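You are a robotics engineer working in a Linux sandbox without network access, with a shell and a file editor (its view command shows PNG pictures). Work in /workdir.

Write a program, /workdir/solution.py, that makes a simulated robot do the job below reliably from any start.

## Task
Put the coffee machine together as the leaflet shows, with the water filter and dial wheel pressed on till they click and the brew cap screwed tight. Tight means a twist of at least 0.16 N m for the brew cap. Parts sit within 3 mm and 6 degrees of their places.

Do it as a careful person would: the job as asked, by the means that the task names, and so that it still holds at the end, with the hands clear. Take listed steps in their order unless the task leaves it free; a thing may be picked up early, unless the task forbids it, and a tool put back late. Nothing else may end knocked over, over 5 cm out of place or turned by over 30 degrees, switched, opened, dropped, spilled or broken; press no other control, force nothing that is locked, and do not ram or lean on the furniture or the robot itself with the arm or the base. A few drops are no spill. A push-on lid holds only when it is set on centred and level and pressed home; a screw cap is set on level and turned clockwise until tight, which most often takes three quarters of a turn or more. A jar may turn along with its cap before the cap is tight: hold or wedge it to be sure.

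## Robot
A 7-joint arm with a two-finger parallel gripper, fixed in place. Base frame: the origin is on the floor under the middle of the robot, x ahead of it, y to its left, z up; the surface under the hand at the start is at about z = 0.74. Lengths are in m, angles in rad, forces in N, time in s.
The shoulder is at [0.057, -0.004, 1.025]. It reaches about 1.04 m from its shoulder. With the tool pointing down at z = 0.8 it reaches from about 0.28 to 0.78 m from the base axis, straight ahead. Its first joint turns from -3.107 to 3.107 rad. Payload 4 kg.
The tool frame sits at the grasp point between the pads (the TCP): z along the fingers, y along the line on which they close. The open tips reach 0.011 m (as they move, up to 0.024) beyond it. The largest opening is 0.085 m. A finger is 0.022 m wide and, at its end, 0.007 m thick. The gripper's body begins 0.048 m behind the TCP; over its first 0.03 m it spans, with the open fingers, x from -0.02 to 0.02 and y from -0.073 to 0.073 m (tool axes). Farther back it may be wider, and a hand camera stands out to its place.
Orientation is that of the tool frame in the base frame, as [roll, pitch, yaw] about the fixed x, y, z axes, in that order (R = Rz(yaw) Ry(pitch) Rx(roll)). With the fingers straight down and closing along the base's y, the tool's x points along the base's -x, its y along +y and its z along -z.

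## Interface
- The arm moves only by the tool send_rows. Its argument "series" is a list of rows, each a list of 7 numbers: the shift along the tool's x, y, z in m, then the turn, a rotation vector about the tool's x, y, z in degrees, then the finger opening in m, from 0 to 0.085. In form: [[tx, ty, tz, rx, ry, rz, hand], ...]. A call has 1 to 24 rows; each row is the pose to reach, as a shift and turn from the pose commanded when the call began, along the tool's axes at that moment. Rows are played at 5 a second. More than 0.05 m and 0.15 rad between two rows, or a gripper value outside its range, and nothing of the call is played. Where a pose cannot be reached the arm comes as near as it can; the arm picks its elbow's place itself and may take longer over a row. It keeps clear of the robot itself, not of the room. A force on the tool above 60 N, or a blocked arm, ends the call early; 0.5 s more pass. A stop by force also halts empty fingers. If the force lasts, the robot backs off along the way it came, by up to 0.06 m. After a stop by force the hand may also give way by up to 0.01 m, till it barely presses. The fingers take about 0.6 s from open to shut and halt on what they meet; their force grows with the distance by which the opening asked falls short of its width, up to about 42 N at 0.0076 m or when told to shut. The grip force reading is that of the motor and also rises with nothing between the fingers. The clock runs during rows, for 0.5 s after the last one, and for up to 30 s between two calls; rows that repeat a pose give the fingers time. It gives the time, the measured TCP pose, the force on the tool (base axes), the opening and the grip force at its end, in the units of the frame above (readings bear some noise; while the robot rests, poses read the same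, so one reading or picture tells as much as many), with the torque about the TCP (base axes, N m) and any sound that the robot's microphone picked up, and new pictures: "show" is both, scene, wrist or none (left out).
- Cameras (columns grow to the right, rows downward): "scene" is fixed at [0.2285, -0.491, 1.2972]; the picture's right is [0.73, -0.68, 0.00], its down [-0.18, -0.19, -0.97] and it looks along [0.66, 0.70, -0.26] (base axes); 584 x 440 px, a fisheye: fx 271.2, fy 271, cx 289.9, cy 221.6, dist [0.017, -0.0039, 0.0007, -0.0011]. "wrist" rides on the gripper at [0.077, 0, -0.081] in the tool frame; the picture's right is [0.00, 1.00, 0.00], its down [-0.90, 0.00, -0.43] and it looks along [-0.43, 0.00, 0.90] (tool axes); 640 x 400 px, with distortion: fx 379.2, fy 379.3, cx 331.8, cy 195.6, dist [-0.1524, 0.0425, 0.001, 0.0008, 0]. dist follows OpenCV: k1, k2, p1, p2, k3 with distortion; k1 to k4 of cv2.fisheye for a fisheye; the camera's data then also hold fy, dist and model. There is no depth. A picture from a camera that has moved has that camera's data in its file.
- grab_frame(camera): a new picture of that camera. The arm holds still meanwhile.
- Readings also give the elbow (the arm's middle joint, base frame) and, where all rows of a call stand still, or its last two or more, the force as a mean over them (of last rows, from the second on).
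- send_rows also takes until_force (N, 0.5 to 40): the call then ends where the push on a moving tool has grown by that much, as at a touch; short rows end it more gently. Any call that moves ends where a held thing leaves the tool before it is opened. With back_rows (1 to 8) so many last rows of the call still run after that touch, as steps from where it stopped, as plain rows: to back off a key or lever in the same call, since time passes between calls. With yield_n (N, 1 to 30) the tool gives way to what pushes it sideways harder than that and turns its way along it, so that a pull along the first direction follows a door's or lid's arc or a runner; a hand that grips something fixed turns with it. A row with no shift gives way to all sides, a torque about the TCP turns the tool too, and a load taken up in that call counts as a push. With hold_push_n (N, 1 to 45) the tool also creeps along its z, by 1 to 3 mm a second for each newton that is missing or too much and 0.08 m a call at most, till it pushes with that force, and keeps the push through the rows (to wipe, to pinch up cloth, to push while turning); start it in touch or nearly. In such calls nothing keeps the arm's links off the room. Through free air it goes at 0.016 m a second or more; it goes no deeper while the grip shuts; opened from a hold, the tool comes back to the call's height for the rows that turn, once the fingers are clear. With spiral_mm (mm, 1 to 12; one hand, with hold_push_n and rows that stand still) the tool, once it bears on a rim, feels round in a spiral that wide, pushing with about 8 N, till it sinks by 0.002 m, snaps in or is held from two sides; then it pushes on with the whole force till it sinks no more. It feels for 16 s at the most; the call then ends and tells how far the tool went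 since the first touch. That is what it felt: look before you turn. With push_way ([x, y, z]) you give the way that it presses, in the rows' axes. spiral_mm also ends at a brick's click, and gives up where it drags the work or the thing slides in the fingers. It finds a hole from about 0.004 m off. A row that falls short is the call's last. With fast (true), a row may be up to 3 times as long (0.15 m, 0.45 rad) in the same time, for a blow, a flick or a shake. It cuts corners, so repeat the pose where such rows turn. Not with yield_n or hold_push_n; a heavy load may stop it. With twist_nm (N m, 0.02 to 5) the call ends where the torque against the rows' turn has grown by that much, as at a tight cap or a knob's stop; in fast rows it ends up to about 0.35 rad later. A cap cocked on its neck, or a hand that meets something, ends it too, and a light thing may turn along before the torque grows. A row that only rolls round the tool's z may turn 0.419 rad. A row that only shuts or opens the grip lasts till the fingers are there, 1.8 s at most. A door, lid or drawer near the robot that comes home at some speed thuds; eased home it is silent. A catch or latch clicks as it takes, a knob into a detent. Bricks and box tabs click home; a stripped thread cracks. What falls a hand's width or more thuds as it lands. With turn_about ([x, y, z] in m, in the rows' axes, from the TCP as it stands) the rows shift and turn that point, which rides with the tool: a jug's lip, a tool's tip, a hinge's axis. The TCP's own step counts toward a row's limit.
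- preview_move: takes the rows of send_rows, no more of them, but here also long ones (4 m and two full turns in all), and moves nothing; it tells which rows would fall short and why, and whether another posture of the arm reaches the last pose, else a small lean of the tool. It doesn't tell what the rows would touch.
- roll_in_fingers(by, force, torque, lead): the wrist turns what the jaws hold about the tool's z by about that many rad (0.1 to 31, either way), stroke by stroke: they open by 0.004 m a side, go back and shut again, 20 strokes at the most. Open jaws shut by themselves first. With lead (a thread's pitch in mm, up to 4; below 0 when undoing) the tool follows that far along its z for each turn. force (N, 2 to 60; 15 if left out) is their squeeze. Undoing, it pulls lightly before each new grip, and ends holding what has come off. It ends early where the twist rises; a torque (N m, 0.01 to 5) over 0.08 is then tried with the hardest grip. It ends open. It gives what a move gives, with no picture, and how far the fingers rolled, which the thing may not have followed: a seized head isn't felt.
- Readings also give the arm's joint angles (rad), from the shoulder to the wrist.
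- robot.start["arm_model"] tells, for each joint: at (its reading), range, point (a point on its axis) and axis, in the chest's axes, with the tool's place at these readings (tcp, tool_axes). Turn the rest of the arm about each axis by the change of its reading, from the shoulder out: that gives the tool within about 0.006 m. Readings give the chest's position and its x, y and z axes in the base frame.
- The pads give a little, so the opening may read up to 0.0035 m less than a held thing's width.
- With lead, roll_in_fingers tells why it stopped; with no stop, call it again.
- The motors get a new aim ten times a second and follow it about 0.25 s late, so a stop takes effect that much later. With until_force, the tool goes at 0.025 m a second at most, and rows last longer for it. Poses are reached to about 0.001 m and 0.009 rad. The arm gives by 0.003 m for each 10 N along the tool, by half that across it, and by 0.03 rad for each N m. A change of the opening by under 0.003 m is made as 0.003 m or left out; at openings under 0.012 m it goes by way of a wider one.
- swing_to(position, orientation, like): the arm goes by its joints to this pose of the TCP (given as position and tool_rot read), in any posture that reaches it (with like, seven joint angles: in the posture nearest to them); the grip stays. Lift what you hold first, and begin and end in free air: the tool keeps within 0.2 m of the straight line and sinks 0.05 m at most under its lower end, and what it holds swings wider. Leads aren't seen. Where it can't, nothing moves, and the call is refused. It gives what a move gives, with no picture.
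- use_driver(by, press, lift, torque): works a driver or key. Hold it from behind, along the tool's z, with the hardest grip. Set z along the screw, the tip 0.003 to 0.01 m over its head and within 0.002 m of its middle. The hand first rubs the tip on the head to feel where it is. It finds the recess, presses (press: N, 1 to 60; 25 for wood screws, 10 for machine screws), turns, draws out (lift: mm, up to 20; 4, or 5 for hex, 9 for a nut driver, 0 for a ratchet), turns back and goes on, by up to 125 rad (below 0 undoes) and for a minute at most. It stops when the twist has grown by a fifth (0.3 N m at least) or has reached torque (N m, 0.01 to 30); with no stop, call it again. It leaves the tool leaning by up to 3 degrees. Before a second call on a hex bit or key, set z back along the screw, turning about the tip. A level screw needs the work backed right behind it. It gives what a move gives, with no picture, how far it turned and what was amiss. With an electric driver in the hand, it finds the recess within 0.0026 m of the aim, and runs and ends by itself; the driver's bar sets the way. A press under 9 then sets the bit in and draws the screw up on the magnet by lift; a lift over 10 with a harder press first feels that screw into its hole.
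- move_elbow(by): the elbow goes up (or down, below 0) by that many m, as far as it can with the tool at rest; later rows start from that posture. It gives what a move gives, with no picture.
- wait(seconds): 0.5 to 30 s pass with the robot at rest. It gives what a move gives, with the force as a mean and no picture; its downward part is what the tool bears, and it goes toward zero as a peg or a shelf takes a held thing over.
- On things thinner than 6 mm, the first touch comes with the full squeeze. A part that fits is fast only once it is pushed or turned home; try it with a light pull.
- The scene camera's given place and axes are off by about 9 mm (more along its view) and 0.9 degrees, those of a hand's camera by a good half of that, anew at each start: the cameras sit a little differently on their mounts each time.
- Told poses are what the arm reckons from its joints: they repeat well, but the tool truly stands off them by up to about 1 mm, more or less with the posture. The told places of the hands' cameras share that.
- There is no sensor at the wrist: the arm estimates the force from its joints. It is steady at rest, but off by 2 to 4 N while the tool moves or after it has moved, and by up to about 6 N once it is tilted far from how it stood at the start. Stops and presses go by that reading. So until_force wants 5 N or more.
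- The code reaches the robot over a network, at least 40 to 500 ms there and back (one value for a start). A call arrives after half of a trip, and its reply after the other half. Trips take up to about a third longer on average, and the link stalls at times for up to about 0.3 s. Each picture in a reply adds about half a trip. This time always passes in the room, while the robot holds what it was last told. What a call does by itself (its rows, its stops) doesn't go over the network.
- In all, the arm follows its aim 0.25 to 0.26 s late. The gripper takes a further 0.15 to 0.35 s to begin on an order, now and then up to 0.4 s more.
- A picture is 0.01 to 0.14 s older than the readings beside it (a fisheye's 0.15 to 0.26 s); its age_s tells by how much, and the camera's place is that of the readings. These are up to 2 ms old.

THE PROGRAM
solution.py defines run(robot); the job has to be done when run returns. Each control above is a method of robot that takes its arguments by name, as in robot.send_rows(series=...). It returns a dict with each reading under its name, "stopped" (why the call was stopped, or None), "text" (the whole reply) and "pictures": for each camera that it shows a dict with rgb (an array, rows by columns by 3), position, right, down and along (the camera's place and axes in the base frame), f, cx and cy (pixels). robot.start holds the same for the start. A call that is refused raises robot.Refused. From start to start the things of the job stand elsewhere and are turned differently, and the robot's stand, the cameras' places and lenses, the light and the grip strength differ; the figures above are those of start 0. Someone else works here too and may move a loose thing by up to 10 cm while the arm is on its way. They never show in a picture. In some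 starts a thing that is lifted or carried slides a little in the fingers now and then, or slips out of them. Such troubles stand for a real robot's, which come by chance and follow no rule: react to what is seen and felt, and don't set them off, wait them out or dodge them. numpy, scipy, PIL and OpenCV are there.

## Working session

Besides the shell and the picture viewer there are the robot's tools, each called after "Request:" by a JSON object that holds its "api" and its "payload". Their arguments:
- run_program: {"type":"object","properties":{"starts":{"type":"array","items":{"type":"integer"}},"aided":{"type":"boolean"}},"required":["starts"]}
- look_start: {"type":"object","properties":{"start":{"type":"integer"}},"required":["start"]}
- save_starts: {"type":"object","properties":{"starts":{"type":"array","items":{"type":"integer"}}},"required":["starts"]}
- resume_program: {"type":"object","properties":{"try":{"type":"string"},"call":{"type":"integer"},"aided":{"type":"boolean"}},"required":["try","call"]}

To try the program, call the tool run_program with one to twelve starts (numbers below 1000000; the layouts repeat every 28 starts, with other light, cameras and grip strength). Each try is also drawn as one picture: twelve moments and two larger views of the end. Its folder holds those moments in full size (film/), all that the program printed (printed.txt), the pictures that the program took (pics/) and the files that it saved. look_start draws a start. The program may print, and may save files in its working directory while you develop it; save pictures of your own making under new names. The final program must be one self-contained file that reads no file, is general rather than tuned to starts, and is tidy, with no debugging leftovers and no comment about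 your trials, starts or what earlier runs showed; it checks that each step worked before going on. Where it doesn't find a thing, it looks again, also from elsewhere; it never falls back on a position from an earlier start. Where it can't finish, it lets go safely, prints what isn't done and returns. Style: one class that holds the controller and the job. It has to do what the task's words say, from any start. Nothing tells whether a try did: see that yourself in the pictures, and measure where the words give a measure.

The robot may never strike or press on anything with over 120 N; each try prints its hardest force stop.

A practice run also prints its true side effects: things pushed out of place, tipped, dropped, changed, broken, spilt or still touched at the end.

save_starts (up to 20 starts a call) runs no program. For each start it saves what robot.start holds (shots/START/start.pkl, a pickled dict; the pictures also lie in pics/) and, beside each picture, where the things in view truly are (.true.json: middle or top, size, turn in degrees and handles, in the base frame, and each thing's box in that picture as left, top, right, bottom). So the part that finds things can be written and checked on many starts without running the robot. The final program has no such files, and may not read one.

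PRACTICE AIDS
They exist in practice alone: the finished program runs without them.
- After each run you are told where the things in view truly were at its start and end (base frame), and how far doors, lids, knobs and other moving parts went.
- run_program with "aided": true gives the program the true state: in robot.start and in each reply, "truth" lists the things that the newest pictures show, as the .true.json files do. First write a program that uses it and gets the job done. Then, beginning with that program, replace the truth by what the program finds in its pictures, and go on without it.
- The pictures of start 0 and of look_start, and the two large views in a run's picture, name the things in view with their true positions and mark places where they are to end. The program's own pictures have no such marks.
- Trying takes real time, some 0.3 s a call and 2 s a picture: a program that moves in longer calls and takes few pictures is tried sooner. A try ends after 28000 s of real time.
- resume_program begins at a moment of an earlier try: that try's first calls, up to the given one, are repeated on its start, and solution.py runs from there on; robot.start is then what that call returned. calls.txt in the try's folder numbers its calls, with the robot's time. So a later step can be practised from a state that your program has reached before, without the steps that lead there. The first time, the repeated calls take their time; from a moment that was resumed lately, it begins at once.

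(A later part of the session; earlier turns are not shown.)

```bash
cd /workdir; cat runs/024_start54/log.txt | cut -c1-220 | head -120
```

```text
  20    36 machine [446.4 392.4 740.0][0.0 0.0 -42.8] err [0.7 -0.2 0.0][0.0 0.0 0.2] mount [2.6 -2.8 -5.4][0.2 0.3 -0.3]
  37    71 survey missing []
  37    71 == STATE capsule bin
  43    94 located capsule bin [363 615 740] up0 err[0.9 -0.3 0.2] yaw-0.2 tilt0 e0.65 c0.98
  43    94 plan w56 lean-0 at[-0 -25 18] g0.0 s0.5 t0.9 1s
  56   116 picked width 56.0 force 38.9
  56   116   road n43 29 25 25 25 25 25 25 25 25 25 25 25 40 41 28
  60   129   load same [0.1 0.4] t0.6 e0.74>0.74 err[1.2 1.1 -0.5] yaw0.4 tilt0
  60   129   machine seen [0.2 0.4 0.5][-0.0 -0.0 -0.0] e0.75 n172 
  66   140   advance short -0.6 off [-0.1 0.8 0.4] F [-0.6 0.9 -0.8]
  67   140   load same [0.3 -0.2] t0.2 e0.72>0.72 err[0.5 1.5 -0.3] yaw-0.1 tilt0
  67   140   letgo at [0.0 -33.4 1.5][-0.5 -0.4 -0.3] F [-0.6 0.9 -0.8]
  74   155   > send_rows stopped=stopped in row 12: the force on the tool changed by as much  {} F [-2.2, 0.3, -0.3] at [0.3773, 0.3947, 0.8246]
  75   158 DONE capsule bin TRUE c[-51 8 50] exp[-52 9 50] ft[28 73] yaw0 tilt0
  75   158 == STATE drip cup
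  84   182 located drip cup [144 700 740] up0 err[0.9 0.1 -0.3] yaw-0.1 tilt0 e0.82 c0.99
  84   182 plan w58 lean-0 at[0 26 18] g0.8 s0.0 t0.5 3s
  94   208 picked width 58.0 force 38.2
  94   208   road n26 30 54 55 54 25 32 29 41 41
  98   216   load same [0.4 -0.5] t0.0 e0.53>0.54 err[1.2 1.1 -0.3] yaw0.1 tilt1
  98   216   machine seen [-0.1 0.1 0.6][-0.0 -0.0 -0.0] e0.75 n164 
 100   221   advance short -0.3 off [0.2 0.8 -0.3] F [-0.8 0.3 0.2]
 101   221   load same [-1.8 -1.8] t-4.2 e0.42>0.47 err[1.2 1.6 0.1] yaw0.4 tilt0
 101   221   letgo at [-0.7 0.8 0.2][-0.3 -0.2 -179.8] F [-0.8 0.3 0.2]
 105   227   machine seen [0.0 0.1 0.7][0.0 -0.0 -0.1] e0.67 n401 
 105   227   check drip cup [-0.0 -0.9 0.2] [-0.1 -0.2 -0.4] e0.63 c0.95 n409 calls2 True TRUE c[-52 -69 23] exp[-52 -67 23] ft[7 39] yaw-180 tilt0
 105   227 DONE drip cup TRUE c[-52 -69 23] exp[-52 -67 23] ft[7 39] yaw-180 tilt0
 105   227 == STATE drip grid
 111   245 REFUSED swing_to it found no way there; nothing moved {'position': [-0.014, 0.568, 0.965], 'like': [1.864, 0.635, 0.0, 1.274, 0.332, 1.188, -1.487], 'orientation': [3.142, -0.314, 0.495]}
 114   250 located drip grid [32 590 740] up0 err[0.1 0.2 0.4] yaw-0.4 tilt0 e0.90 c0.96
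 114   250 plan w58 lean-0 at[0 0 6] g0.6 s0.5 t1.8 4s
 127   282 picked width 58.0 force 38.6
 127   282   road n20 29 77 77 64 25 63 63
 130   288   load same [0.7 -0.8] t0.5 e0.93>0.95 err[0.4 0.2 0.1] yaw0.8 tilt0
 130   288   machine seen [0.2 0.1 0.5][-0.0 -0.0 -0.1] e0.76 n251 
 135   297   advance short -0.8 off [-0.1 -0.2 -0.8] F [-0.6 0.6 0.5]
 136   297   load same [0.6 -0.7] t0.4 e0.94>0.95 err[0.3 -0.4 0.7] yaw0.3 tilt0
 136   297   letgo at [0.0 0.2 1.2][-0.1 0.4 -179.9] F [-0.6 0.6 0.5]
 140   302   machine seen [0.1 -0.0 0.7][0.0 -0.1 -0.1] e0.76 n462 
 140   302   check drip grid [0.2 -0.6 1.6] [-0.5 0.1 -0.2] e0.94 c0.40 n824 calls2 True TRUE c[-52 -68 40] exp[-52 -67 40] ft[33 47] yaw0 tilt0
 140   302 DONE drip grid TRUE c[-52 -68 40] exp[-52 -67 40] ft[33 47] yaw0 tilt0
 140   302 == STATE dial wheel
 148   315 located dial wheel [732 269 740] up0 err[0.9 0.1 0.5] tilt0 e0.58 c0.99
 148   315 plan w32 lean-5 at[0 0 8] g0.6 s0.4 t0.4 3s
 158   336 picked width 31.6 force 38.5
 158   336   road n27 30 25 25 25 25 34 25 53 66
 162   344   load same [-0.0 0.0] t0.5 e0.53>0.54 err[-0.6 0.8 -0.7] tilt0
 162   344   machine seen [-0.4 0.4 0.7][-0.1 -0.0 0.0] e0.71 n376 
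 167   351   advance short 0.7 off [-0.9 0.5 0.7] F [-3.3 0.4 3.9]
 168   351   load same [0.2 -0.6] t2.1 e0.59>0.64 err[-0.5 0.5 -0.0] tilt2
 170   355   press 18 {} moved [0.4 0.1 -2.5] F [-4.5 -0.4 9.4] fast False
 171   357   > send_rows stopped=None {'heard': 'snap'} F [-6.2, -3.9, 20.7] at [0.4552, 0.3079, 0.7977]
 172   358   press 22 {} moved [-0.4 -0.2 -2.9] F [-4.5 -1.0 10.9] fast True
 172   358   letgo at [-1.2 0.1 -3.9][-0.2 0.1 90.2] F [-4.5 -1.0 10.9]
 174   362 DONE dial wheel TRUE c[63 -56 40] exp[63 -56 40] ft[30 49] yaw-103 tilt0
 174   362 == STATE water filter
 183   383 located water filter [523 546 758] up90 err[0.7 -0.0 0.0] tilt90 e0.68 c0.83
 183   383 plan w14 lean60 at[0 0 90] g0.6 s1.8 t2.1 STAGE 1s
 188   399 !! TROUBLE it is no longer where it was in pick < pick < bring
 197   421   inspect failed water filter e0.08 c0.05
 204   438   SEEK [486 563 758] up90 e0.62 c0.85 r0.53 true [487 563 758] 90  9s
 215   474   SEEK [487 563 758] up90 e0.71 c0.85 r0.60 true [487 563 758] 90  10s
 215   474 located water filter [445 590 758] up90 err[-0.1 0.4 0.0] tilt90 e0.71 c0.85
 215   474 plan NONE
 215   474 plan NONE
 215   474 !! TROUBLE no grasp is free in plan_shove < plan_shove < shove
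 227   527   SEEK [487 563 758] up90 e0.72 c0.86 r0.49 true [487 563 758] 90  10s
 227   527 located water filter [445 589 758] up90 err[-0.1 0.3 0.0] tilt90 e0.72 c0.86
 227   527 plan NONE
 227   527 plan NONE
 227   527 !! TROUBLE no grasp is free in plan_shove < plan_shove < shove
 239   580   SEEK [487 563 758] up90 e0.70 c0.86 r0.39 true [487 563 758] 90  11s
 239   580 located water filter [445 590 758] up90 err[-0.1 0.5 0.0] tilt90 e0.70 c0.86
 239   580 plan NONE
 239   580 plan NONE
 239   580 !! TROUBLE no grasp is free in plan_shove < plan_shove < shove
 251   633   SEEK [487 563 758] up90 e0.70 c0.86 r0.31 true [487 563 758] 90  10s
 251   633 located water filter [445 589 758] up90 err[-0.0 0.3 0.0] tilt90 e0.70 c0.86
 251   633 plan NONE
 251   633 plan NONE
 251   633 !! TROUBLE no grasp is free in plan_shove < plan_shove < shove
 263   687   SEEK [487 563 758] up90 e0.72 c0.83 r0.25 true [487 563 758] 90  10s
 263   687 located water filter [445 589 758] up90 err[-0.1 0.3 0.0] tilt90 e0.72 c0.83
 263   687 plan NONE
 263   687 plan NONE
 263   687 !! TROUBLE no grasp is free in plan_shove < plan_shove < shove
 275   742   SEEK [487 563 758] up90 e0.71 c0.86 r0.20 true [487 563 758] 90  11s
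 275   742 located water filter [445 589 758] up90 err[0.1 0.2 0.0] tilt90 e0.71 c0.86
 275   742 plan NONE
 275   742 plan NONE
 275   742 !! TROUBLE no grasp is free in plan_shove < plan_shove < shove
 287   796   SEEK [487 563 758] up90 e0.72 c0.85 r0.16 true [487 563 758] 90  8s
 287   796 located water filter [445 590 758] up90 err[0.0 0.4 0.0] tilt90 e0.72 c0.85
 287   796 plan NONE
 287   796 plan NONE
 287   796 !! TROUBLE no grasp is free in plan_shove < plan_shove < shove
 299   847   SEEK [487 563 758] up90 e0.70 c0.87 r0.13 true [487 563 758] 90  10s
 299   847 located water filter [445 589 758] up90 err[-0.1 0.3 0.0] tilt90 e0.70 c0.87
 299   847 plan NONE
 299   847 plan NONE
 299   847 !! TROUBLE no grasp is free in plan_shove < plan_shove < shove
 311   899   SEEK [487 563 758] up90 e0.71 c0.86 r0.10 true [487 563 758] 90  11s
 311   899 located water filter [445 590 758] up90 err[-0.1 0.5 0.0] tilt90 e0.71 c0.86
 311   899 plan NONE
 311   899 plan NONE
 311   899 !! TROUBLE no grasp is free in plan_shove < plan_shove < shove
 323   953   SEEK [487 563 758] up90 e0.71 c0.86 r0.08 true [487 563 758] 90  11s
 323   953 located water filter [445 590 758] up90 err[-0.0 0.4 0.0] tilt90 e0.71 c0.86
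 323   953 plan NONE
 323   953 plan NONE
 323   953 !! TROUBLE no grasp is free in plan_shove < plan_shove < shove
 335  1006   SEEK [487 563 758] up90 e0.71 c0.86 r0.07 true [487 563 758] 90  11s
 335  1006 located water filter [445 589 758] up90 err[-0.1 0.2 0.0] tilt90 e0.71 c0.86
 335  1006 plan NONE
 335  1006 plan NONE
 335  1006 !! TROUBLE no grasp is free in plan_shove < plan_shove < shove
 347  1060   SEEK [487 563 758] up90 e0.71 c0.86 r0.05 true [487 563 758] 90  12s
 347  1060 located water filter [445 590 758] up90 err[-0.1 0.4 0.0] tilt90 e0.71 c0.86
 347  1060 plan NONE
 347  1060 plan NONE
```

```bash
cd /workdir; cat src/00_head.py src/10_models.py src/20_parts.py
```

```text
"""Puts the coffee machine together in the order of its leaflet.

Every thing has a small solid model. The wrist camera finds the things by fitting the models'
edges to its pictures, and its own mount is calibrated on the machine. A planner picks grasps
that the arm can reach both where a part lies and at its seat, with a regrasp on the table if
need be. Each part is carried low and round other things, measured in the hand, seated under a
force guard and then checked.

Model sizes are in millimetres, all else is in metres and radians. A pose is a 4 x 4 matrix.
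"""
from collections import Counter
from functools import cache, lru_cache
from itertools import product
from types import SimpleNamespace as Bag

import cv2
import numpy as np
from scipy.ndimage import gaussian_filter1d, maximum_filter1d
from scipy.sparse import csgraph, csr_matrix
from scipy.spatial import KDTree
from scipy.spatial.transform import Rotation, Slerp

MM = 1e-3
DEG = np.pi / 180
TABLE = 0.74
OPEN = 0.085
UP = np.array([0.0, 0.0, 1.0])
NO_FACES = np.zeros((0, 3, 3))
OPPONENTS = np.float32([[1 / 3, 1, 0.5], [1 / 3, -1, 0.5], [1 / 3, 0, -1]])  # brightness, red - green, yellow - blue
inverse = np.linalg.inv
norm = np.linalg.norm


# ---------------------------------------------------------------- poses

def frame(position=(0, 0, 0), rotation=(0, 0, 0)):
    """A pose from a position and a rotation vector or matrix."""
    rotation = np.asarray(rotation, float)
    pose = np.eye(4)
    pose[:3, :3] = cv2.Rodrigues(rotation)[0] if rotation.ndim == 1 else rotation
    pose[:3, 3] = position
    return pose


def spin(angle):
    return frame(rotation=UP * angle)


def shifted(pose, by):
    moved = pose.copy()
    moved[..., :3, 3] += by
    return moved


def nudged(pose, by, pivot):
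    """The pose shifted by the first three numbers and turned about the pivot by the last three."""
    return frame(pivot + by[:3], by[3:6]) @ shifted(pose, -pivot)


def apply(pose, points):
    return points @ pose[:3, :3].T + pose[:3, 3]


def unit(vectors):
    return vectors / (norm(vectors, axis=-1, keepdims=True) + 1e-12)


def wrapped(angles):
    return (angles + np.pi) % (2 * np.pi) - np.pi


def rotation_of(pose):
    return Rotation.from_matrix(pose[:3, :3]).as_rotvec()


def between(start, end, share):
    step = inverse(start) @ end
    return start @ frame(step[:3, 3] * share, rotation_of(step) * share)


def line(start, end, step=0.02):
    """Poses along the straight way from start (left out) to end."""
    way = inverse(start) @ end
    count = int(max(norm(way[:3, 3]) / step, norm(rotation_of(way)) / min(7 * step, 0.14))) + 1
    return [between(start, end, (k + 1) / count) for k in range(count)]


def flips_of(pose):
    """Quarter turns between upright and this pose."""
    return round(np.arccos(np.clip(pose[2, 2], -1, 1)) / (np.pi / 2))


def pointing_down(heading, lean=0.0):
    """Fingers down and the camera's side toward the heading; the wrist leans to that side."""
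    return spin(heading) @ frame(rotation=(np.pi, 0, 0)) @ frame(rotation=(0, -lean, 0))


# ---------------------------------------------------------------- models

def outline(z, half_x, half_y=None, radius=0.0):
    """The corners of a level rounded rectangle, or of a circle if there is no half_y."""
    if half_y is None:
        angles = np.arange(32) * np.pi / 16
        return np.column_stack([half_x * np.cos(angles), half_x * np.sin(angles), np.full(32, z)])
    arc = np.linspace(0, np.pi / 2, 5) if radius else np.array([np.pi / 4])
    return np.array([(sx * (half_x - radius) + radius * np.cos(a), sy * (half_y - radius) + radius * np.sin(a), z)
                     for k, (sx, sy) in enumerate(((1, 1), (-1, 1), (-1, -1), (1, -1))) for a in arc + k * np.pi / 2])


def loft(colour, rings, at=(0, 0, 0), turn=(0, 0, 0), ends=(True, True), wall=0):
    """A skin over outlines, up the outside of a body and down its inside."""
    place = frame(np.array(at) * MM, turn)
    local = np.array([outline(*ring) for ring in rings]) * MM
    v = apply(place, local)
    w = np.roll(v, -1, 1)
    side = unit(np.cross(w[1:] - v[:-1], v[1:] - w[:-1]))
    axis = np.broadcast_to(place[:3, 2], v[:1].shape)
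    bands = np.concatenate([axis if rings[-1][0] < rings[0][0] else -axis, side, axis])
    edges = [np.stack([v, w, bands[:-1], bands[1:]], -2), np.stack([v[:-1], v[1:], side, np.roll(side, 1, 1)], -2)]
    faces = [np.stack([v[:-1], w[:-1], w[1:]], -2), np.stack([v[:-1], w[1:], v[1:]], -2)]
    for closed, a, b in zip(ends, (w[0], v[-1]), (v[0], w[-1])):
        if closed:
            faces.append(np.stack([a, b, np.broadcast_to(a.mean(0), a.shape)], -2))
    low, high = local.min((0, 1)), local.max((0, 1))
    radius = high[0] if len(rings[0]) == 2 else sum(rings[0][3:]) * MM
    solid = Bag(pose=place @ frame((low + high) / 2), half=(high - low) / 2, radius=radius, wall=wall * MM)
    return Bag(colour=colour, solid=solid, edges=np.concatenate([e.reshape(-1, 4, 3) for e in edges]),
               faces=np.concatenate([f.reshape(-1, 3, 3) for f in faces]))


def mark(rings, **place):
    """Edges that can be seen but have no body of their own."""
    return loft(None, rings, ends=(False, False), **place)


def model(lofts, spacing=2.0):
    """Points on the edges (with the normals on both sides), faces, coloured spots and solids."""
    edges = np.concatenate([piece.edges for piece in lofts])
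    counts = np.diff(np.round(np.cumsum(norm(edges[:, 1] - edges[:, 0], axis=1)) / (spacing * MM)), prepend=0)
    share = np.concatenate([(np.arange(n) + 0.5) / n for n in counts if n])[:, None]
    a, b, left, right = np.repeat(edges, counts.astype(int), 0).transpose(1, 0, 2)
    dice = np.random.default_rng(0)
    spots = []
    for piece in lofts:
        if piece.colour:
            area = norm(np.cross(piece.faces[:, 1] - piece.faces[:, 0], piece.faces[:, 2] - piece.faces[:, 0]), axis=1)
            count = int(area.sum() / (5 * spacing * MM) ** 2) + 25
            chosen = piece.faces[dice.choice(len(area), count, p=area / area.sum())]
            spots.append((piece.colour, (chosen * dice.dirichlet((1, 1, 1), len(chosen))[..., None]).sum(1)))
    points = a + share * (b - a)
    opaque = [piece.faces for piece in lofts if piece.colour not in (None, "clear")]
    return Bag(points=points, along=unit(b - a), left=left, right=right, crease=(left * right).sum(1) < 0.85,
               faces=np.concatenate([NO_FACES, *opaque]), spots=spots,
               solids=[piece.solid for piece in lofts if piece.colour],
               skin=np.concatenate([points[::6]] + [s[::2] for _, s in spots]))


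def distance(solid, pose, points):
    """How far the points lie outside a solid of a thing at this pose."""
    p = np.abs(apply(inverse(pose @ solid.pose), points))
    x, y = p[:, 0] - solid.half[0] + solid.radius, p[:, 1] - solid.half[1] + solid.radius
    across = np.hypot(np.maximum(x, 0), np.maximum(y, 0)) + np.minimum(np.maximum(x, y), 0) - solid.radius
    if solid.wall:
        across = np.maximum(across, -across - solid.wall)
    upright = p[:, 2] - solid.half[2]
    return np.hypot(np.maximum(across, 0), np.maximum(upright, 0)) + np.minimum(np.maximum(across, upright), 0)


def fingertip(opening):
    """How far the tips reach beyond the TCP: the fingers swing on 57 mm links."""
    return 0.057 * np.sqrt(1 - (opening / 0.114 - 0.094) ** 2) - 0.0321


def finger_profile(opening):
    """Sections of a finger from its tip backward: z, half width, inner y and outer y."""
    tip, gap = fingertip(opening) / MM, opening / MM / 2
    return [(tip, 11, gap, gap + 7), (tip - 22, 11, gap, gap + 13), (tip - 36, 11, gap, gap + 23),
            (tip - 39, 19, gap + 2, gap + 26), (-48, 20, 0, max(gap + 31, 58)), (-78, 20, 0, 70)]


def finger_faces(opening):
    """A cover for what the fingers hide in a picture, in tool axes."""
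    tip, gap = fingertip(opening) / MM, opening / MM / 2
    pieces = [loft("black", [(tip - 39, 11.2, 3.8), (tip - 3.8, 11.2, 3.8)], at=(0, gap + 3.6, 0)),
              loft("black", [(tip - 39, 8, 7.5), (tip - 10, 8, 6)], at=(0, gap + 8.5, 0)),
              loft("black", [(-60, 22, 22), (tip - 37, 19, 10)], at=(0, gap + 15, 0))]
    faces = np.concatenate([piece.faces for piece in pieces])
    return np.concatenate([faces, faces * (1, -1, 1)])


@cache
def hand_points(opening):
    """Points on the fingers, the gripper's body, what is mounted on it and the wrist, in tool axes."""
    sections = np.array(finger_profile(opening))
    points = [(x, side * y, z) for a, b, gap in zip(sections, sections[1:], (4, 4, 4, 9, 12))
              for z, half, inner, outer in np.linspace(a, b, int((a[0] - b[0]) / gap) + 2)[:-1]
              for x in np.linspace(-half, half, int(2 * half / gap) + 2)
              for y, side in product((inner, (inner + outer) / 2, outer), (-1, 1))]
    for box in (((-58, -38), (-22, 0, 22), (-118, -97, -76)), ((58, 76, 95), (-22, 0, 22), (-112, -92, -72)),
                ((52, 72), (-46, -15, 15, 46), (-165, -130))):
        points += product(*box)
    points += [(r * np.cos(a), r * np.sin(a), z) for a in np.arange(10) * np.pi / 5
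               for z, r in zip(range(-85, -370, -28), np.linspace(38, 50, 11))]
    return np.array(points) * MM


PADS = model([mark([(0.05, 17.15, 2.6), (0, 17.15, 2.6)], at=(11, side * 46.9, -10.3), turn=(0, np.pi / 2, 0))
              for side in (-1, 1)], 1.5)  # the light sides of the open fingertips
MACHINE_BODY = [loft("black", [(3.1, 110, 116), (16, 110, 116)], ends=(False, False)),
                loft("red", [(16, 54.8, 69), (135, 54.8, 69)], at=(-52.3, 44.9, 0), ends=(False, True))]
MACHINE_HULL = model(MACHINE_BODY, 5)
MACHINE = model(MACHINE_BODY + [
    loft("black", [(16, 21), (30, 21)], at=(62.9, -56.3, 0), ends=(False, True)),
    loft("steel", [(30, 4), (41, 4), (42, 3)], at=(62.9, -56.3, 0), ends=(False, True)),
    loft("steel", [(135, 26), (142.6, 26), (142.6, 22.6), (135.2, 22.6)], at=(-52.4, 70.1, 0), ends=(False, False)),
    mark([(135.2, 7.3, 7.3), (135.1, 7.3, 7.3)], at=(-52.3, -5.9, 0)),
    mark([(14.6, 29.7, 40.8), (8, 29.7, 40.8)], at=(-52.4, -67.4, 0)),
    mark([(14.6, 43.2, 29.7), (8, 43.2, 29.7)], at=(59, 72, 0)),
    mark([(0.2, 29.8, 24.6), (0.1, 29.8, 24.6)], at=(-52.4, -24.1, 51.1), turn=(np.pi / 2, 0, 0)),
], 3.5)


def rests_of(shape, turns):
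    """The ways in which a shape can lie on the table, and how likely each is."""
    rests = []
    for x, y in ((0, 0), (0, 90), (90, 0), (0, -90), (-90, 0), (180, 0)):
        pose = frame(rotation=(x * DEG, y * DEG, 0))
        flips, points = flips_of(pose), apply(pose, shape.points)
        size = np.ptp(points, axis=0)
        is_new = flips == 2 or len(rests) <= (1, 4, 2)[turns] and (turns or not x)
        if not flips or is_new and size[2] < 2.1 * size[:2].min():
            middle = points.min(0) + size / 2 * (1, 1, 0)
            usual = not flips or shape.points[:, 2].max() > 2 * size[2]
            steady = flips == 1 or np.ptp(points[points[:, 2] < middle[2] + 0.1 * MM, 0]) > size[0] / 2
            rests.append(Bag(pose=shifted(pose, -middle), flips=flips, prior=1 if usual else 0.92 if steady else 0.82))
    return rests


def grasps_of(shape, turns, grips):
    """Each grip at all leans and depths at which the open hand is free of the shape."""
    grasps, sides = [], (0, np.pi) if turns == 1 else (0,)
    for (middle, axis, width, cost), side, lean, depth in product(grips, sides, LEANS, (12, 8, 4, 0)):
        pose = frame(np.array(middle) * MM) @ pointing_down(side + (np.pi / 2 if axis == "x" else 0), lean)
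        pose = pose @ frame(UP * (depth * MM - fingertip(width * MM)))
        wide = min(OPEN, (width + 20) * MM)
        if min(distance(solid, np.eye(4), apply(pose, hand_points(wide))).min() for solid in shape.solids) > MM:
            grasps.append(Bag(pose=pose, width=width * MM, wide=wide, cost=cost + 0.004 * (12 - depth) ** 2))
    return grasps


def part(name, lofts, seat, way, turns, grips, finish=None):
    """A loose part, upright on its own origin.

    seat: its place in the machine's axes. way: offsets from there, from where it is measured in the hand,
    by the mouth of the seat, to where it is let go. turns: in how many headings it fits (0: in any).
    grips: a point that the tips must reach, the axis along which they close, the width and a cost.
    """
    shape = model(lofts)
    return Bag(name=name, shape=shape, seat=frame(np.array(seat) * MM), way=np.array(way) * MM, turns=turns,
               finish=finish, middle=(shape.points.min(0) + shape.points.max(0)) / 2,
               rests=rests_of(shape, turns), grasps=grasps_of(shape, turns, grips),
               twins=np.array([spin(2 * np.pi * k / (turns or 24)) for k in range(turns or 24)]))


def down(*heights):
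    return [(0, 0, height) for height in heights]


LEANS = np.array([0, 180, *np.outer((5, 10, 20, 30, 45, 60, 90, 120, 135, 150), (1, -1)).ravel()]) * DEG
PARTS = [
    part("capsule bin",
         [loft("grey", [(0, 28.1, 37.9, 5), (44.4, 28.1, 37.9, 5), (44.4, 25.2, 35, 1), (3, 25.2, 35, 1)],
               at=(0, 5.6, 0), wall=3),
          loft("steel", [(32, 11.8, 5.7, 1.5), (41.6, 11.8, 5.7, 1.5)], at=(0, -37.9, 0))],
         seat=(-52.4, 9.3, 28), way=[(0, -98, 0.8), (0, -81, 0.8), (0, -34, 0.8)], turns=1, finish="push",
         grips=[((0, -25, 30), "x", 56.2, 0), ((0, 5, 26), "x", 56.2, 0.3),
                ((0, 42, 36), "y", 3, 1.5), ((0, -30.8, 41), "y", 3, 3)]),
    part("drip cup",
         [loft("black", [(0, 29.1, 40.1, 4), (31.4, 29.1, 40.1, 4), (31.4, 26.2, 37.2, 1), (3, 26.2, 37.2, 1)],
               wall=3)],
         seat=(-52.4, -67.4, 7.2), way=[(0, -22, 28), (0, -22, 12), (0, 0, 11), (0, 0, 0)], turns=2,
         grips=[((0, y, 22), "x", 58.2, abs(y) / 50) for y in (-26, -13, 0, 13, 26)]
         + [((0, 0, 20), "y", 80.2, 1.5), ((0, 38.6, 24), "y", 3, 1.5)]),
    part("drip grid",
         [loft("steel", [(6, 28.8, 39.8, 4), (14.2, 28.8, 39.8, 4)]), loft("black", [(0, 25, 36, 1), (6, 25, 36, 1)])]
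         + [mark([(14.9, 19, 1.4), (14.8, 19, 1.4)], at=(0, 8 * k - 28, 0)) for k in range(8)],
         seat=(-52.4, -67.4, 33), way=[(0, -22, 26), (0, -22, 9), (0, 0, 9), (0, 0, 1.5)], turns=2,
         grips=[((0, y, 6.5), "x", 57.8, abs(y) / 25) for y in range(-24, 25, 8)] + [((0, 0, 6.5), "y", 79.8, 1.5)]),
    part("dial wheel",
         [loft("steel", [(11, 4.3), (1.2, 4.3), (0, 5.5), (0, 16.1), (16.8, 16.1), (19, 14.1)])]
         + [mark([(1.2, 4.3), (0, 5.5)])] * 3,  # only the socket tells its faces apart
         seat=(62.9, -56.3, 30), way=down(30, 15, 0), turns=0, finish="click", grips=[((0, 0, 8), "x", 32.2, 0)]),
    part("water tank",
         [loft("clear", [(0, 42.6, 29, 3.6), (114.8, 42.6, 29, 3.6), (114.8, 40, 26.4, 1), (114, 40, 26.4, 1)],
               ends=(False, False), wall=3)]
         + [mark([(12, radius), (11.9, radius)]) for radius in (6.3, 10.5)],
         seat=(59, 72, 7.2), way=down(28, 11, 0), turns=2,
         grips=[((x, 0, 94), "y", 58, abs(x) / 40) for x in (-15, 0, 15)] + [((41.3, 0, 106), "x", 2.6, 1.5)]),
    part("water filter",
         [loft("white", [(0, 17.5), (0.5, 18), (50, 18), (54, 15)]), loft("blue", [(54, 6.9), (98.6, 6.9)])],
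         seat=(59, 72, 11), way=down(127, 14, 0), turns=0, finish="click",
         grips=[((0, 0, 90), "x", 13.8, 0), ((0, 0, 36), "x", 36, 0)]),
    part("tank lid",
         [loft("black", [(6.3, 42.6, 29.1, 4.3), (10, 42.6, 29.1, 4.3)]),
          loft("black", [(0, 39.6, 26.1, 1), (6.3, 39.6, 26.1, 1)]),
          loft("black", [(10, 20.1, 7.1, 4.5), (23.1, 20.1, 7.1, 4.5), (25.2, 18, 5, 2.4)])],
         seat=(59, 72, 116), way=down(24, 9, 0), turns=2,
         grips=[((0, 0, 16), "y", 14.2, 0), ((0, 0, 16), "x", 40.2, 0.7), ((0, 0, 6.5), "y", 58.2, 2)]),
    part("brew chamber",
         [loft("gold", [(0, 21.1), (0.9, 22), (48, 22), (48, 18.2), (46.5, 16.6), (30, 16.6)])],
         seat=(-52.4, 70.1, 110.5), way=down(50, 35, 0), turns=0,
         grips=[((0, 0, 38), "x", 44, 0), ((0, 0, 26), "x", 44, 0)]),
    part("coffee capsule",
         [loft("purple", [(0, 15.1), (0.9, 16), (21.2, 16), (27.1, 13.6), (30, 6)])],
         seat=(-52.4, 70.1, 145), way=down(32, 17, 2.5), turns=0, grips=[((0, 0, 14), "x", 32, 0)]),
    part("brew cap",
         [loft("black", [(0, 29), (44, 29)]), loft("steel", [(44, 30.1), (45, 30.1), (50.2, 26), (52, 10)])],
         seat=(-52.4, 70.1, 135), way=down(45, 11, 0), turns=0, finish="screw", grips=[((0, 0, 30), "x", 59, 0)]),
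    part("coffee spout",
         [loft("steel", [(17, 12.1, 39.2, 6.4), (31, 12.1, 39.2, 6.4), (32, 11.1, 38.2, 5.4)]),
          loft("steel", [(0, 6, 6), (0.7, 6.7, 6.7), (17, 6.7, 6.7)], at=(0, 27.1, 0)),
          loft("black", [(0, 7.4), (8, 8.8), (17, 8.8)], at=(0, -27.2, 0))],
         seat=(-52.3, -33, 118), way=down(35, 20, 0), turns=1,
         grips=[((0, y, 23), "x", 24.2, abs(y - 24) / 30) for y in (-12, 0, 12, 24)] + [((0, 0, 23), "y", 78.4, 1.5)]),
]
```

```bash
cd /workdir; cat src/30_vision.py src/40_arm.py
```

```text
# ---------------------------------------------------------------- pictures

COLOURS = {  # ranges of brightness, red - green and yellow - blue, as logarithms relative to the table
    "table": ((-0.6, 0.3), (-0.03, 0.04), (-0.05, 0.09)),
    "black": ((-4.0, -0.6), (-0.13, 0.05), (-0.3, 0.08)),
    "grey": ((-1.9, -0.2), (-0.14, 0.0), (-0.3, 0.0)),
    "steel": ((-0.7, 1.0), (-0.15, 0.02), (-0.32, 0.0)),
    "white": ((-0.3, 0.6), (-0.12, -0.02), (-0.26, -0.06)),
    "clear": ((-0.7, -0.05), (-0.3, -0.04), (-0.4, -0.05)),
    "blue": ((-1.2, 0.1), (-0.9, -0.18), (-1.2, -0.35)),
    "gold": ((-1.8, 0.6), (0.03, 0.4), (0.3, 2.0)),
    "purple": ((-1.6, 0.4), (0.08, 0.8), (-1.0, -0.12)),
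    "red": ((-2.2, 0.1), (0.22, 1.8), (-0.1, 0.7)),
}
USUAL_TABLE = np.float32([4.75, 0.13, 0.31])


def likeness(colours, name):
    """One for colours in the range of that name, falling to zero outside it."""
    low, high = np.float32(COLOURS[name]).T
    beyond = np.maximum(np.maximum(low - colours, colours - high), 0) / np.float32([0.2, 0.025, 0.04])
    return np.exp(-(beyond ** 2).sum(-1))


def table_colour(colours, guess):
    """The commonest colour near the guess."""
    colours = colours[::4, ::4].reshape(-1, 3)
    for width in (2, 1.5, 1, 1):
        near = norm((colours - guess) / (0.5, 0.04, 0.06), axis=1) < width
        if near.mean() > 0.04:
            guess = np.median(colours[near], 0)
    return guess


def project(view, points):
    """Pixels of points given in the camera's axes."""
    x, y = np.moveaxis(np.clip(points[..., :2] / np.maximum(points[..., 2:], MM), -1.5, 1.5), -1, 0)
    k1, k2, p1, p2, k3 = view.dist
    r = x * x + y * y
    gain = 1 + r * (k1 + r * (k2 + r * k3))
    bent = np.stack([x * gain + 2 * p1 * x * y + p2 * (r + 2 * x * x),
                     y * gain + p1 * (r + 2 * y * y) + 2 * p2 * x * y], -1)
    return bent * view.focal + view.centre


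def sample(image, pixels):
    """The image at these pixels ([row, column, 2] or a list of them); zero outside."""
    if pixels.ndim == 2:
        return sample(image, pixels[None])[0] if len(pixels) else image[0, :0]
    return cv2.remap(image, pixels.astype(np.float32), None, cv2.INTER_LINEAR)


def doubled(directions):
    """Directions with their angles doubled, so that opposite ones become the same."""
    x, y = np.moveaxis(directions, -1, 0)
    return np.stack([x * x - y * y, 2 * x * y], -1)


def edge_field(tone, faint):
    """For each pixel the doubled normal of its edge; short where that is faint or as soft as a shadow."""
    x, y = cv2.Sobel(tone, -1, 1, 0, scale=1 / 8), cv2.Sobel(tone, -1, 0, 1, scale=1 / 8)
    xx, yy, xy = (cv2.transform(a * b, np.ones((1, 3))) for a, b in ((x, x), (y, y), (x, y)))
    slope = np.sqrt(xx + yy) + 1e-6
    weight = np.clip(2.5 - 2.2 * cv2.GaussianBlur(slope, (0, 0), 2) / slope, 0, 1) / (xx + yy + faint ** 2)
    return cv2.merge([(xx - yy) * weight, 2 * xy * weight])


def camera_pose(picture):
    axes = np.column_stack([picture[name] for name in ("right", "down", "along")])
    return frame(picture["position"], Rotation.from_matrix(axes).as_matrix())


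def view_from(picture, opening, camera):
    """A picture made ready for matching. The fingers are blanked out if their opening is given."""
    rgb = picture["rgb"].astype(np.float32)
    tone = cv2.GaussianBlur(np.log(rgb + 40), (0, 0), 0.6)
    colour = np.log(cv2.GaussianBlur(rgb, (0, 0), 1.2) + 6) @ OPPONENTS
    table = table_colour(colour, camera.table)
    tool = camera_pose(picture) @ inverse(camera.told)
    view = Bag(picture=picture, opening=opening, tool=tool, from_base=inverse(tool @ camera.mount), table=table,
               colour=colour - np.float32([table[0], *camera.table[1:]]), tone=tone,
               faint=2 * float(np.median(norm(tone[:, 2:] - tone[:, :-2], axis=2))) + 0.01, dist=picture["dist"],
               focal=np.array([picture["f"], picture["fy"]]), centre=np.array([picture["cx"], picture["cy"]]),
               free=np.pad(np.ones((rgb.shape[0] - 10, rgb.shape[1] - 10), np.float32), 5))
    if opening is not None:
        for corners in project(view, apply(inverse(camera.mount), finger_faces(opening))):
            cv2.fillConvexPoly(view.free, corners.round().astype(np.int32), 0)
    view.free = cv2.erode(view.free, np.ones((5, 5)))
    view.edges = edge_field(tone, view.faint) * view.free[..., None]
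    return view


def hidden(points, faces):
    """Which points lie behind one of the triangles, all in the camera's axes."""
    a, b, c = faces.transpose(1, 0, 2)
    planes = np.cross(a, b), np.cross(b, c), np.cross(c, a)
    volume = (a * planes[1]).sum(1)
    u, v, w = (np.float32(points) @ np.float32(plane.T * np.sign(volume)) for plane in planes)
    nearer = np.float32(1 - 0.8 * MM / norm(points, axis=1, keepdims=True))
    return ((np.minimum(np.minimum(u, v), w) >= 0) & (np.float32(np.abs(volume)) < nearer * (u + v + w))).any(1)


def outlined(shape, eye):
    """Indices of the shape's edge points that are on a crease facing the eye or on its silhouette."""
    left, right = ((eye - shape.points) * np.stack([shape.left, shape.right])).sum(2) > 0
    return np.flatnonzero((left != right) | (shape.crease & left))


def in_sight(view, pose, points, faces):
    """Which points of a shape at this pose the view shows; faces are in the camera's axes."""
    points = apply(pose, points)
    shown = sample(view.free, project(view, points)) > 0.9
    if shown.any():
        rays, corners = points[shown, :2] / points[shown, 2:], faces[..., :2] / np.maximum(faces[..., 2:], MM)
        near = ((corners.max(1) > rays.min(0)) & (corners.min(1) < rays.max(0))).all(1)
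        shown[shown] = ~hidden(points[shown], faces[near])
    return shown


def trace(shape, view, pose, cover):
    """The shape's edge points that the view shows, their pixels and their normals there."""
    chosen = outlined(shape, inverse(pose)[:3, 3])
    chosen = chosen[in_sight(view, pose, shape.points[chosen], np.concatenate([apply(pose, shape.faces), cover]))]
    pixels = project(view, apply(pose, shape.points[chosen]))
    along = project(view, apply(pose, shape.points[chosen] + 0.1 * MM * shape.along[chosen])) - pixels
    return shape.points[chosen], pixels, unit(along)[:, ::-1] * (1, -1)


def nearest_edges(view, pixels, normals, reach):
    """How far along each normal the likeliest edge lies (in pixels), and how clear it is (0 to 1)."""
    steps = np.arange(-reach - 1.5, reach + 1.6, 0.5)
    across = pixels[:, None] + normals[:, None] * steps[:, None]
    along = normals[:, None, ::-1] * (1, -1)
    profile = sum(sample(view.tone, across + along * aside) for aside in np.linspace(-2.2, 2.2, 5)) / 5
    slope = norm(profile[:, 2:] - profile[:, :-2], axis=2)
    before, here, after, steps = slope[:, :-2], slope[:, 1:-1], slope[:, 2:], steps[2:-2]
    peaks = (here > before) & (here >= after)
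    clear = peaks * here ** 2 / (here ** 2 + view.faint ** 2) * sample(view.free, across[:, 2:-2])
    best = np.arange(len(pixels)), (clear * np.sqrt(here) * np.exp(-2 * (steps / reach) ** 2)).argmax(1)
    fraction = (before - after)[best] / np.minimum((before - 2 * here + after)[best], -1e-9)
    return steps[best[1]] + 0.25 * np.clip(fraction, -1, 1), clear[best]


def best_on_grid(traces, now):
    """A coarse-to-fine search over the three parameters that move the edges most."""
    effect = np.sqrt(2 * np.mean(np.concatenate([t.across for t in traces]) ** 2, 0)) + 1e-3
    chosen = np.argsort(-effect)[:3]
    shift, span = np.zeros(len(now)), 2.5 * effect[chosen]
    while span.max() > 3:
        step = max(span.max() / 9, 1)
        grid = np.stack(np.meshgrid(*(np.arange(-n, n + 1) * step for n in np.round(span / step)), indexing="ij"), -1)
        shifts = np.tile(shift, (grid[..., 0].size, 1))
        shifts[:, chosen] += grid.reshape(len(shifts), -1) / effect[chosen]
        score, count = 0, 0
        for t in traces:
            some = slice(None, None, len(t.pixels) // 150 + 1)
            field = sample(cv2.GaussianBlur(t.view.edges, (0, 0), 0.5 * step),
                           t.pixels[some] + np.moveaxis(t.slope[some] @ shifts.T, -1, 0))
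            score += field.reshape(len(shifts), -1) @ np.float32(doubled(t.normals[some]).ravel())
            count += field.shape[1]
        shift = shifts[np.argmax(score / count * np.exp(-0.015 * ((now + shifts) ** 2).sum(1)))]
        span = np.minimum(span, 2 * step)
    return shift


def fit(shape, views, pose_in, spread, cover, reaches=(4, 2.5, 1.5)):
    """The parameters (about zero, with this spread) that lay the shape's edges best on the pictures.

    pose_in(view, parameters) is the shape's pose in a camera's axes; cover(view) gives the faces before it.
    """
    units = np.diag(spread)[np.flatnonzero(spread)]
    now = np.zeros(len(units))
    for reach in (None, *reaches):
        traces = []
        for view in views:
            points, pixels, normals = trace(shape, view, pose_in(view, now @ units), cover(view))
            if len(points) > 8:
                poses = [pose_in(view, now @ units + 0.01 * step) for step in units]
                slope = 100 * np.stack([project(view, apply(pose, points)) - pixels for pose in poses], -1)
                across = (normals[..., None] * slope).sum(1)
                traces.append(Bag(view=view, pixels=pixels, normals=normals, slope=slope, across=across))
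        if not traces:
            break
        if reach is None:
            now += best_on_grid(traces, now)
            continue
        offset, clear = np.concatenate([nearest_edges(t.view, t.pixels, t.normals, reach) for t in traces], 1)
        slope = np.concatenate([t.across for t in traces])
        shift = np.zeros(len(now))
        for _ in range(8):
            weight = 0.5 * clear / (1 + ((slope @ shift - offset) / (0.15 * reach + 0.1)) ** 2)
            shift = np.linalg.solve(slope.T * weight @ slope + np.eye(len(now)), slope.T * weight @ offset - now)
        now += shift
    return now @ units


def judge(shape, views, pose_in, cover):
    """How well the pictures bear a pose out: by edges, by colours, and by how much steel outshines black."""
    edges, colours = [], [np.zeros((0, 3), np.float32) for _ in shape.spots]
    for view in views:
        pose, faces = pose_in(view), cover(view)
        _, pixels, normals = trace(shape, view, pose, faces)
        if len(pixels) > 8:
            fields = [sample(view.edges, pixels + aside * normals) for aside in (-1, 0, 1)]
            edges += list((fields * doubled(normals)).sum(2).max(0))
            faces = np.concatenate([apply(pose, shape.faces), faces])
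            for k, (_, spots) in enumerate(shape.spots):
                spots = apply(pose, spots[in_sight(view, pose, spots, faces)])
                colours[k] = np.concatenate([colours[k], sample(view.colour, project(view, spots))])
    named = [(name, seen) for (name, _), seen in zip(shape.spots, colours)]
    weights = np.sqrt([len(seen) for seen in colours]) + 1e-9
    shares = [(likeness(seen, name).sum() + 0.5) / (len(seen) + 1) for name, seen in named]
    edge, colour = sum(edges) / (len(edges) + 15), np.exp(weights @ np.log(shares) / weights.sum())
    steel, black = (dict(named).get(name, ()) for name in ("steel", "black"))
    contrast = steel[:, 0].mean() - black[:, 0].mean() if len(steel) and len(black) else 0
    return Bag(edge=edge, colour=colour, score=edge * colour, contrast=contrast, count=len(edges))


def warp(view, cells):
    """The pixels of a grid of points in the base frame."""
    size = np.array(cells.shape[1::-1])
    return cv2.resize(np.float32(project(view, apply(view.from_base, cv2.resize(cells, size // 4)))), size)


def table_cells(centre, half, step):
    ticks = step * np.arange(-2 * int(half / step / 2), 2 * int(half / step / 2))
    return np.stack(np.meshgrid(centre[0] + ticks, centre[1] + ticks, [TABLE]), -1)[:, :, 0]


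def relief(views, centre, half, step=0.002):
    """How well the views agree on an edge over each cell of the table, by its level (4 mm each) and direction."""
    cells = table_cells(centre, half, step)

    @cache
    def field(level):
        total, weight = np.zeros((*cells.shape[:2], 2), np.float32), np.full(cells.shape[:2], 0.3, np.float32)
        for view in views:
            pixels = warp(view, cells + UP * 0.004 * level)
            free = cv2.erode(sample(view.free, pixels), None)
            x, y, width, height = cv2.boundingRect(np.uint8(free > 0))
            if width:
                seen = np.s_[y:y + height, x:x + width]
                total[seen] += edge_field(sample(view.tone, pixels[seen]), view.faint) * cv2.merge([free[seen]] * 2)
                weight += free
        return [np.int8(np.round(120 * cv2.GaussianBlur(plane / weight, (0, 0), 0.6))) for plane in cv2.split(total)]

    @lru_cache(100)
    def response(level, direction):
        x, y = field(level)
        return cv2.addWeighted(x, np.cos(direction * np.pi / 5), y, np.sin(direction * np.pi / 5), 0)
    return Bag(cells=cells, step=step, response=response)


def candidates(ground, shape, rest, count):
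    """The likeliest places of a shape that lies on the table in this way."""
    chosen = []
    for aside in ((0.15, 0.05), (-0.05, 0.15), (-0.15, -0.05), (0.05, -0.15)):
        above = inverse(frame((*aside, 0.45), (np.pi, 0, 0))) @ rest
        outer = outlined(shape, inverse(above)[:3, 3])
        chosen += list(outer[~hidden(apply(above, shape.points[outer]), apply(above, shape.faces))])
    chosen = np.sort(chosen)
    chosen = chosen[np.abs(shape.along[chosen] @ rest[2, :3]) < 0.7]
    chosen = chosen[np.linspace(0, len(chosen) - 1, 120).astype(int)]
    points, along = apply(rest, shape.points[chosen]) / ground.step, shape.along[chosen] @ rest[:2, :3].T
    levels, slants = np.round(points[:, 2] * ground.step / 0.004), np.arctan2(along[:, 0], -along[:, 1])
    rim = int(norm(points[:, :2], axis=1).max()) + 2
    rows, columns = (size - 2 * rim for size in ground.cells.shape[:2])
    is_round = np.abs((unit(points[:, :2]) * along).sum(1)).max() < 0.3
    angles = np.linspace(0, 2 * np.pi, 1 if is_round else 2 * int(1.4 * rim), endpoint=False)
    best, turn = np.zeros((2, rows, columns), np.int16)
    for index, angle in enumerate(angles):
        offsets, score = np.round(apply(spin(angle), points)).astype(int) + rim, np.zeros_like(best)
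        for (x, y, _), level, direction in zip(offsets, levels, np.round((slants + angle) * 10 / np.pi) % 10):
            score += ground.response(level, direction)[y:y + rows, x:x + columns]
        turn[score > best] = index
        np.maximum(best, score, out=best)
    peaks = np.argwhere((best == cv2.dilate(best, np.ones((9, 9)))) & (best > 7 * len(points)))
    peaks = peaks[np.argsort(-best[tuple(peaks.T)])[:count]]
    return [frame(ground.cells[y + rim, x + rim]) @ spin(angles[turn[y, x]]) @ rest for y, x in peaks]


# ---------------------------------------------------------------- the arm

SWIVELS = np.array([0, -20, 20, -40, 40]) * DEG


def about_z(angles):
    c, s, zero = np.cos(angles), np.sin(angles), np.zeros_like(angles)
    return np.stack([c, -s, zero, s, c, zero, zero, zero, zero + 1], -1).reshape(*angles.shape, 3, 3)


def about_y(angles):
    return about_z(angles)[..., [1, 2, 0], :][..., [1, 2, 0]]


def arm_from(start):
    told = start["arm_model"]
    points = np.array(told["point"] + [told["tcp"]])
    upper, fore, hand = norm(np.diff(points[[1, 3, 5, 7]], axis=0), axis=1)
    limits = np.array(told["range"])
    limits[3, 0] = 0.09  # the elbow stays a little bent
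    return Bag(shoulder=np.array(start["chest position"]) + (*points[0, :2], points[1, 2]),
               upper=upper, fore=fore, hand=hand, limits=limits)


def tool_at(arm, q):
    """The tool's pose at these joint angles, to about a centimetre."""
    pose = frame(arm.shoulder)
    for roll, bend, length in ((q[0], q[1], arm.upper), (-q[2], q[3], arm.fore), (-q[4], q[5], arm.hand)):
        pose = pose @ spin(roll) @ frame(rotation=(0, bend, 0)) @ frame(UP * length)
    return pose @ spin(np.pi - q[6])


def postures(arm, poses):
    """Joint angles for each pose and each swivel of the elbow: [..., swivel, joint]."""
    rotation = poses[..., None, :3, :3]
    wrist = poses[..., None, :3, 3] - arm.hand * rotation[..., 2] - arm.shoulder
    reach = norm(wrist, axis=-1, keepdims=True)
    out = wrist / reach
    above = unit(UP - out * out[..., 2:])
    aside = above * np.cos(SWIVELS)[:, None] + np.cross(out, above) * np.sin(SWIVELS)[:, None]
    rise = np.arccos(np.clip((arm.upper ** 2 + reach ** 2 - arm.fore ** 2) / (2 * arm.upper * reach), -1, 1))
    upper = out * np.cos(rise) + aside * np.sin(rise)
    ahead = np.where((upper[..., :2] * out[..., :2]).sum(-1) < 0, -1.0, 1.0)
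    q1 = np.arctan2(ahead * upper[..., 1], ahead * upper[..., 0])
    q2 = ahead * np.arccos(np.clip(upper[..., 2], -1, 1))
    axes = about_z(q1) @ about_y(q2)
    fore = (unit(wrist - arm.upper * upper)[..., None, :] @ axes)[..., 0, :]
    q3 = -np.arctan2(fore[..., 1], fore[..., 0])
    q4 = np.arccos(np.clip(fore[..., 2], -1, 1))
    rest = (axes @ about_z(-q3) @ about_y(q4)).swapaxes(-1, -2) @ rotation * (-1, -1, 1)
    q5 = -np.arctan2(rest[..., 1, 2], rest[..., 0, 2])
    q6 = np.arccos(np.clip(rest[..., 2, 2], -1, 1))
    q7 = -np.arctan2(rest[..., 2, 1], -rest[..., 2, 0])
    return np.stack([q1, q2, q3, q4, q5, q6, q7], -1)


def strain(arm, paths):
    """How awkward each path [..., pose] is at each swivel; infinite where the arm cannot follow it."""
    q = postures(arm, paths)
    room = np.minimum(q - arm.limits[:, 0], arm.limits[:, 1] - q)
    room[..., 5] = np.minimum(room[..., 5], q[..., 5])
    tight = (np.maximum(0, 1 - room / (0.4, 0.4, 0.4, 0.55, 0.4, 0.4, 0.4)) ** 2) @ (1, 1, 1, 3, 1, 1, 1)
    cost = tight.max(-2) + 0.6 * np.abs(SWIVELS)
    jump = np.abs(np.diff(q, axis=-3, prepend=q[..., :1, :, :])).max((-1, -3))
    return np.where((room.min((-1, -3)) < 0.06) | (jump > 2), np.inf, cost)


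def within_reach(arm, pose):
    """The pose, drawn level toward the shoulder or away from it as far as the arm needs."""
    wrist = pose[:3, 3] - arm.hand * pose[:3, 2] - arm.shoulder
    spans = np.sqrt(np.maximum(np.array([0.28, 0.724]) ** 2 - wrist[2] ** 2, 0.01))
    level = norm(wrist[:2])
    return shifted(pose, (*wrist[:2] * (np.clip(level, *spans) / level - 1), 0))


def safest_way(nodes, heights, peril, step):
    """A smooth way over a grid of nodes, from the first to the last, with the least peril summed along it."""
    a, b = KDTree(nodes).query_pairs(1.8 * step, output_type="ndarray").T
    lengths = np.hypot(norm(nodes[a] - nodes[b], axis=1), heights[a] - heights[b])
    graph = csr_matrix((lengths * (peril[a] + peril[b]), (a, b)), shape=(len(nodes), len(nodes)))
    onward = csgraph.dijkstra(graph, directed=False, indices=len(nodes) - 1, return_predecessors=True)[1]
    way = [0]
    while onward[way[-1]] >= 0:
        way.append(onward[way[-1]])
    return gaussian_filter1d(np.pad(nodes[way], ((4, 4), (0, 0)), "reflect", reflect_type="odd"), 1, 0)[4:-4]
```

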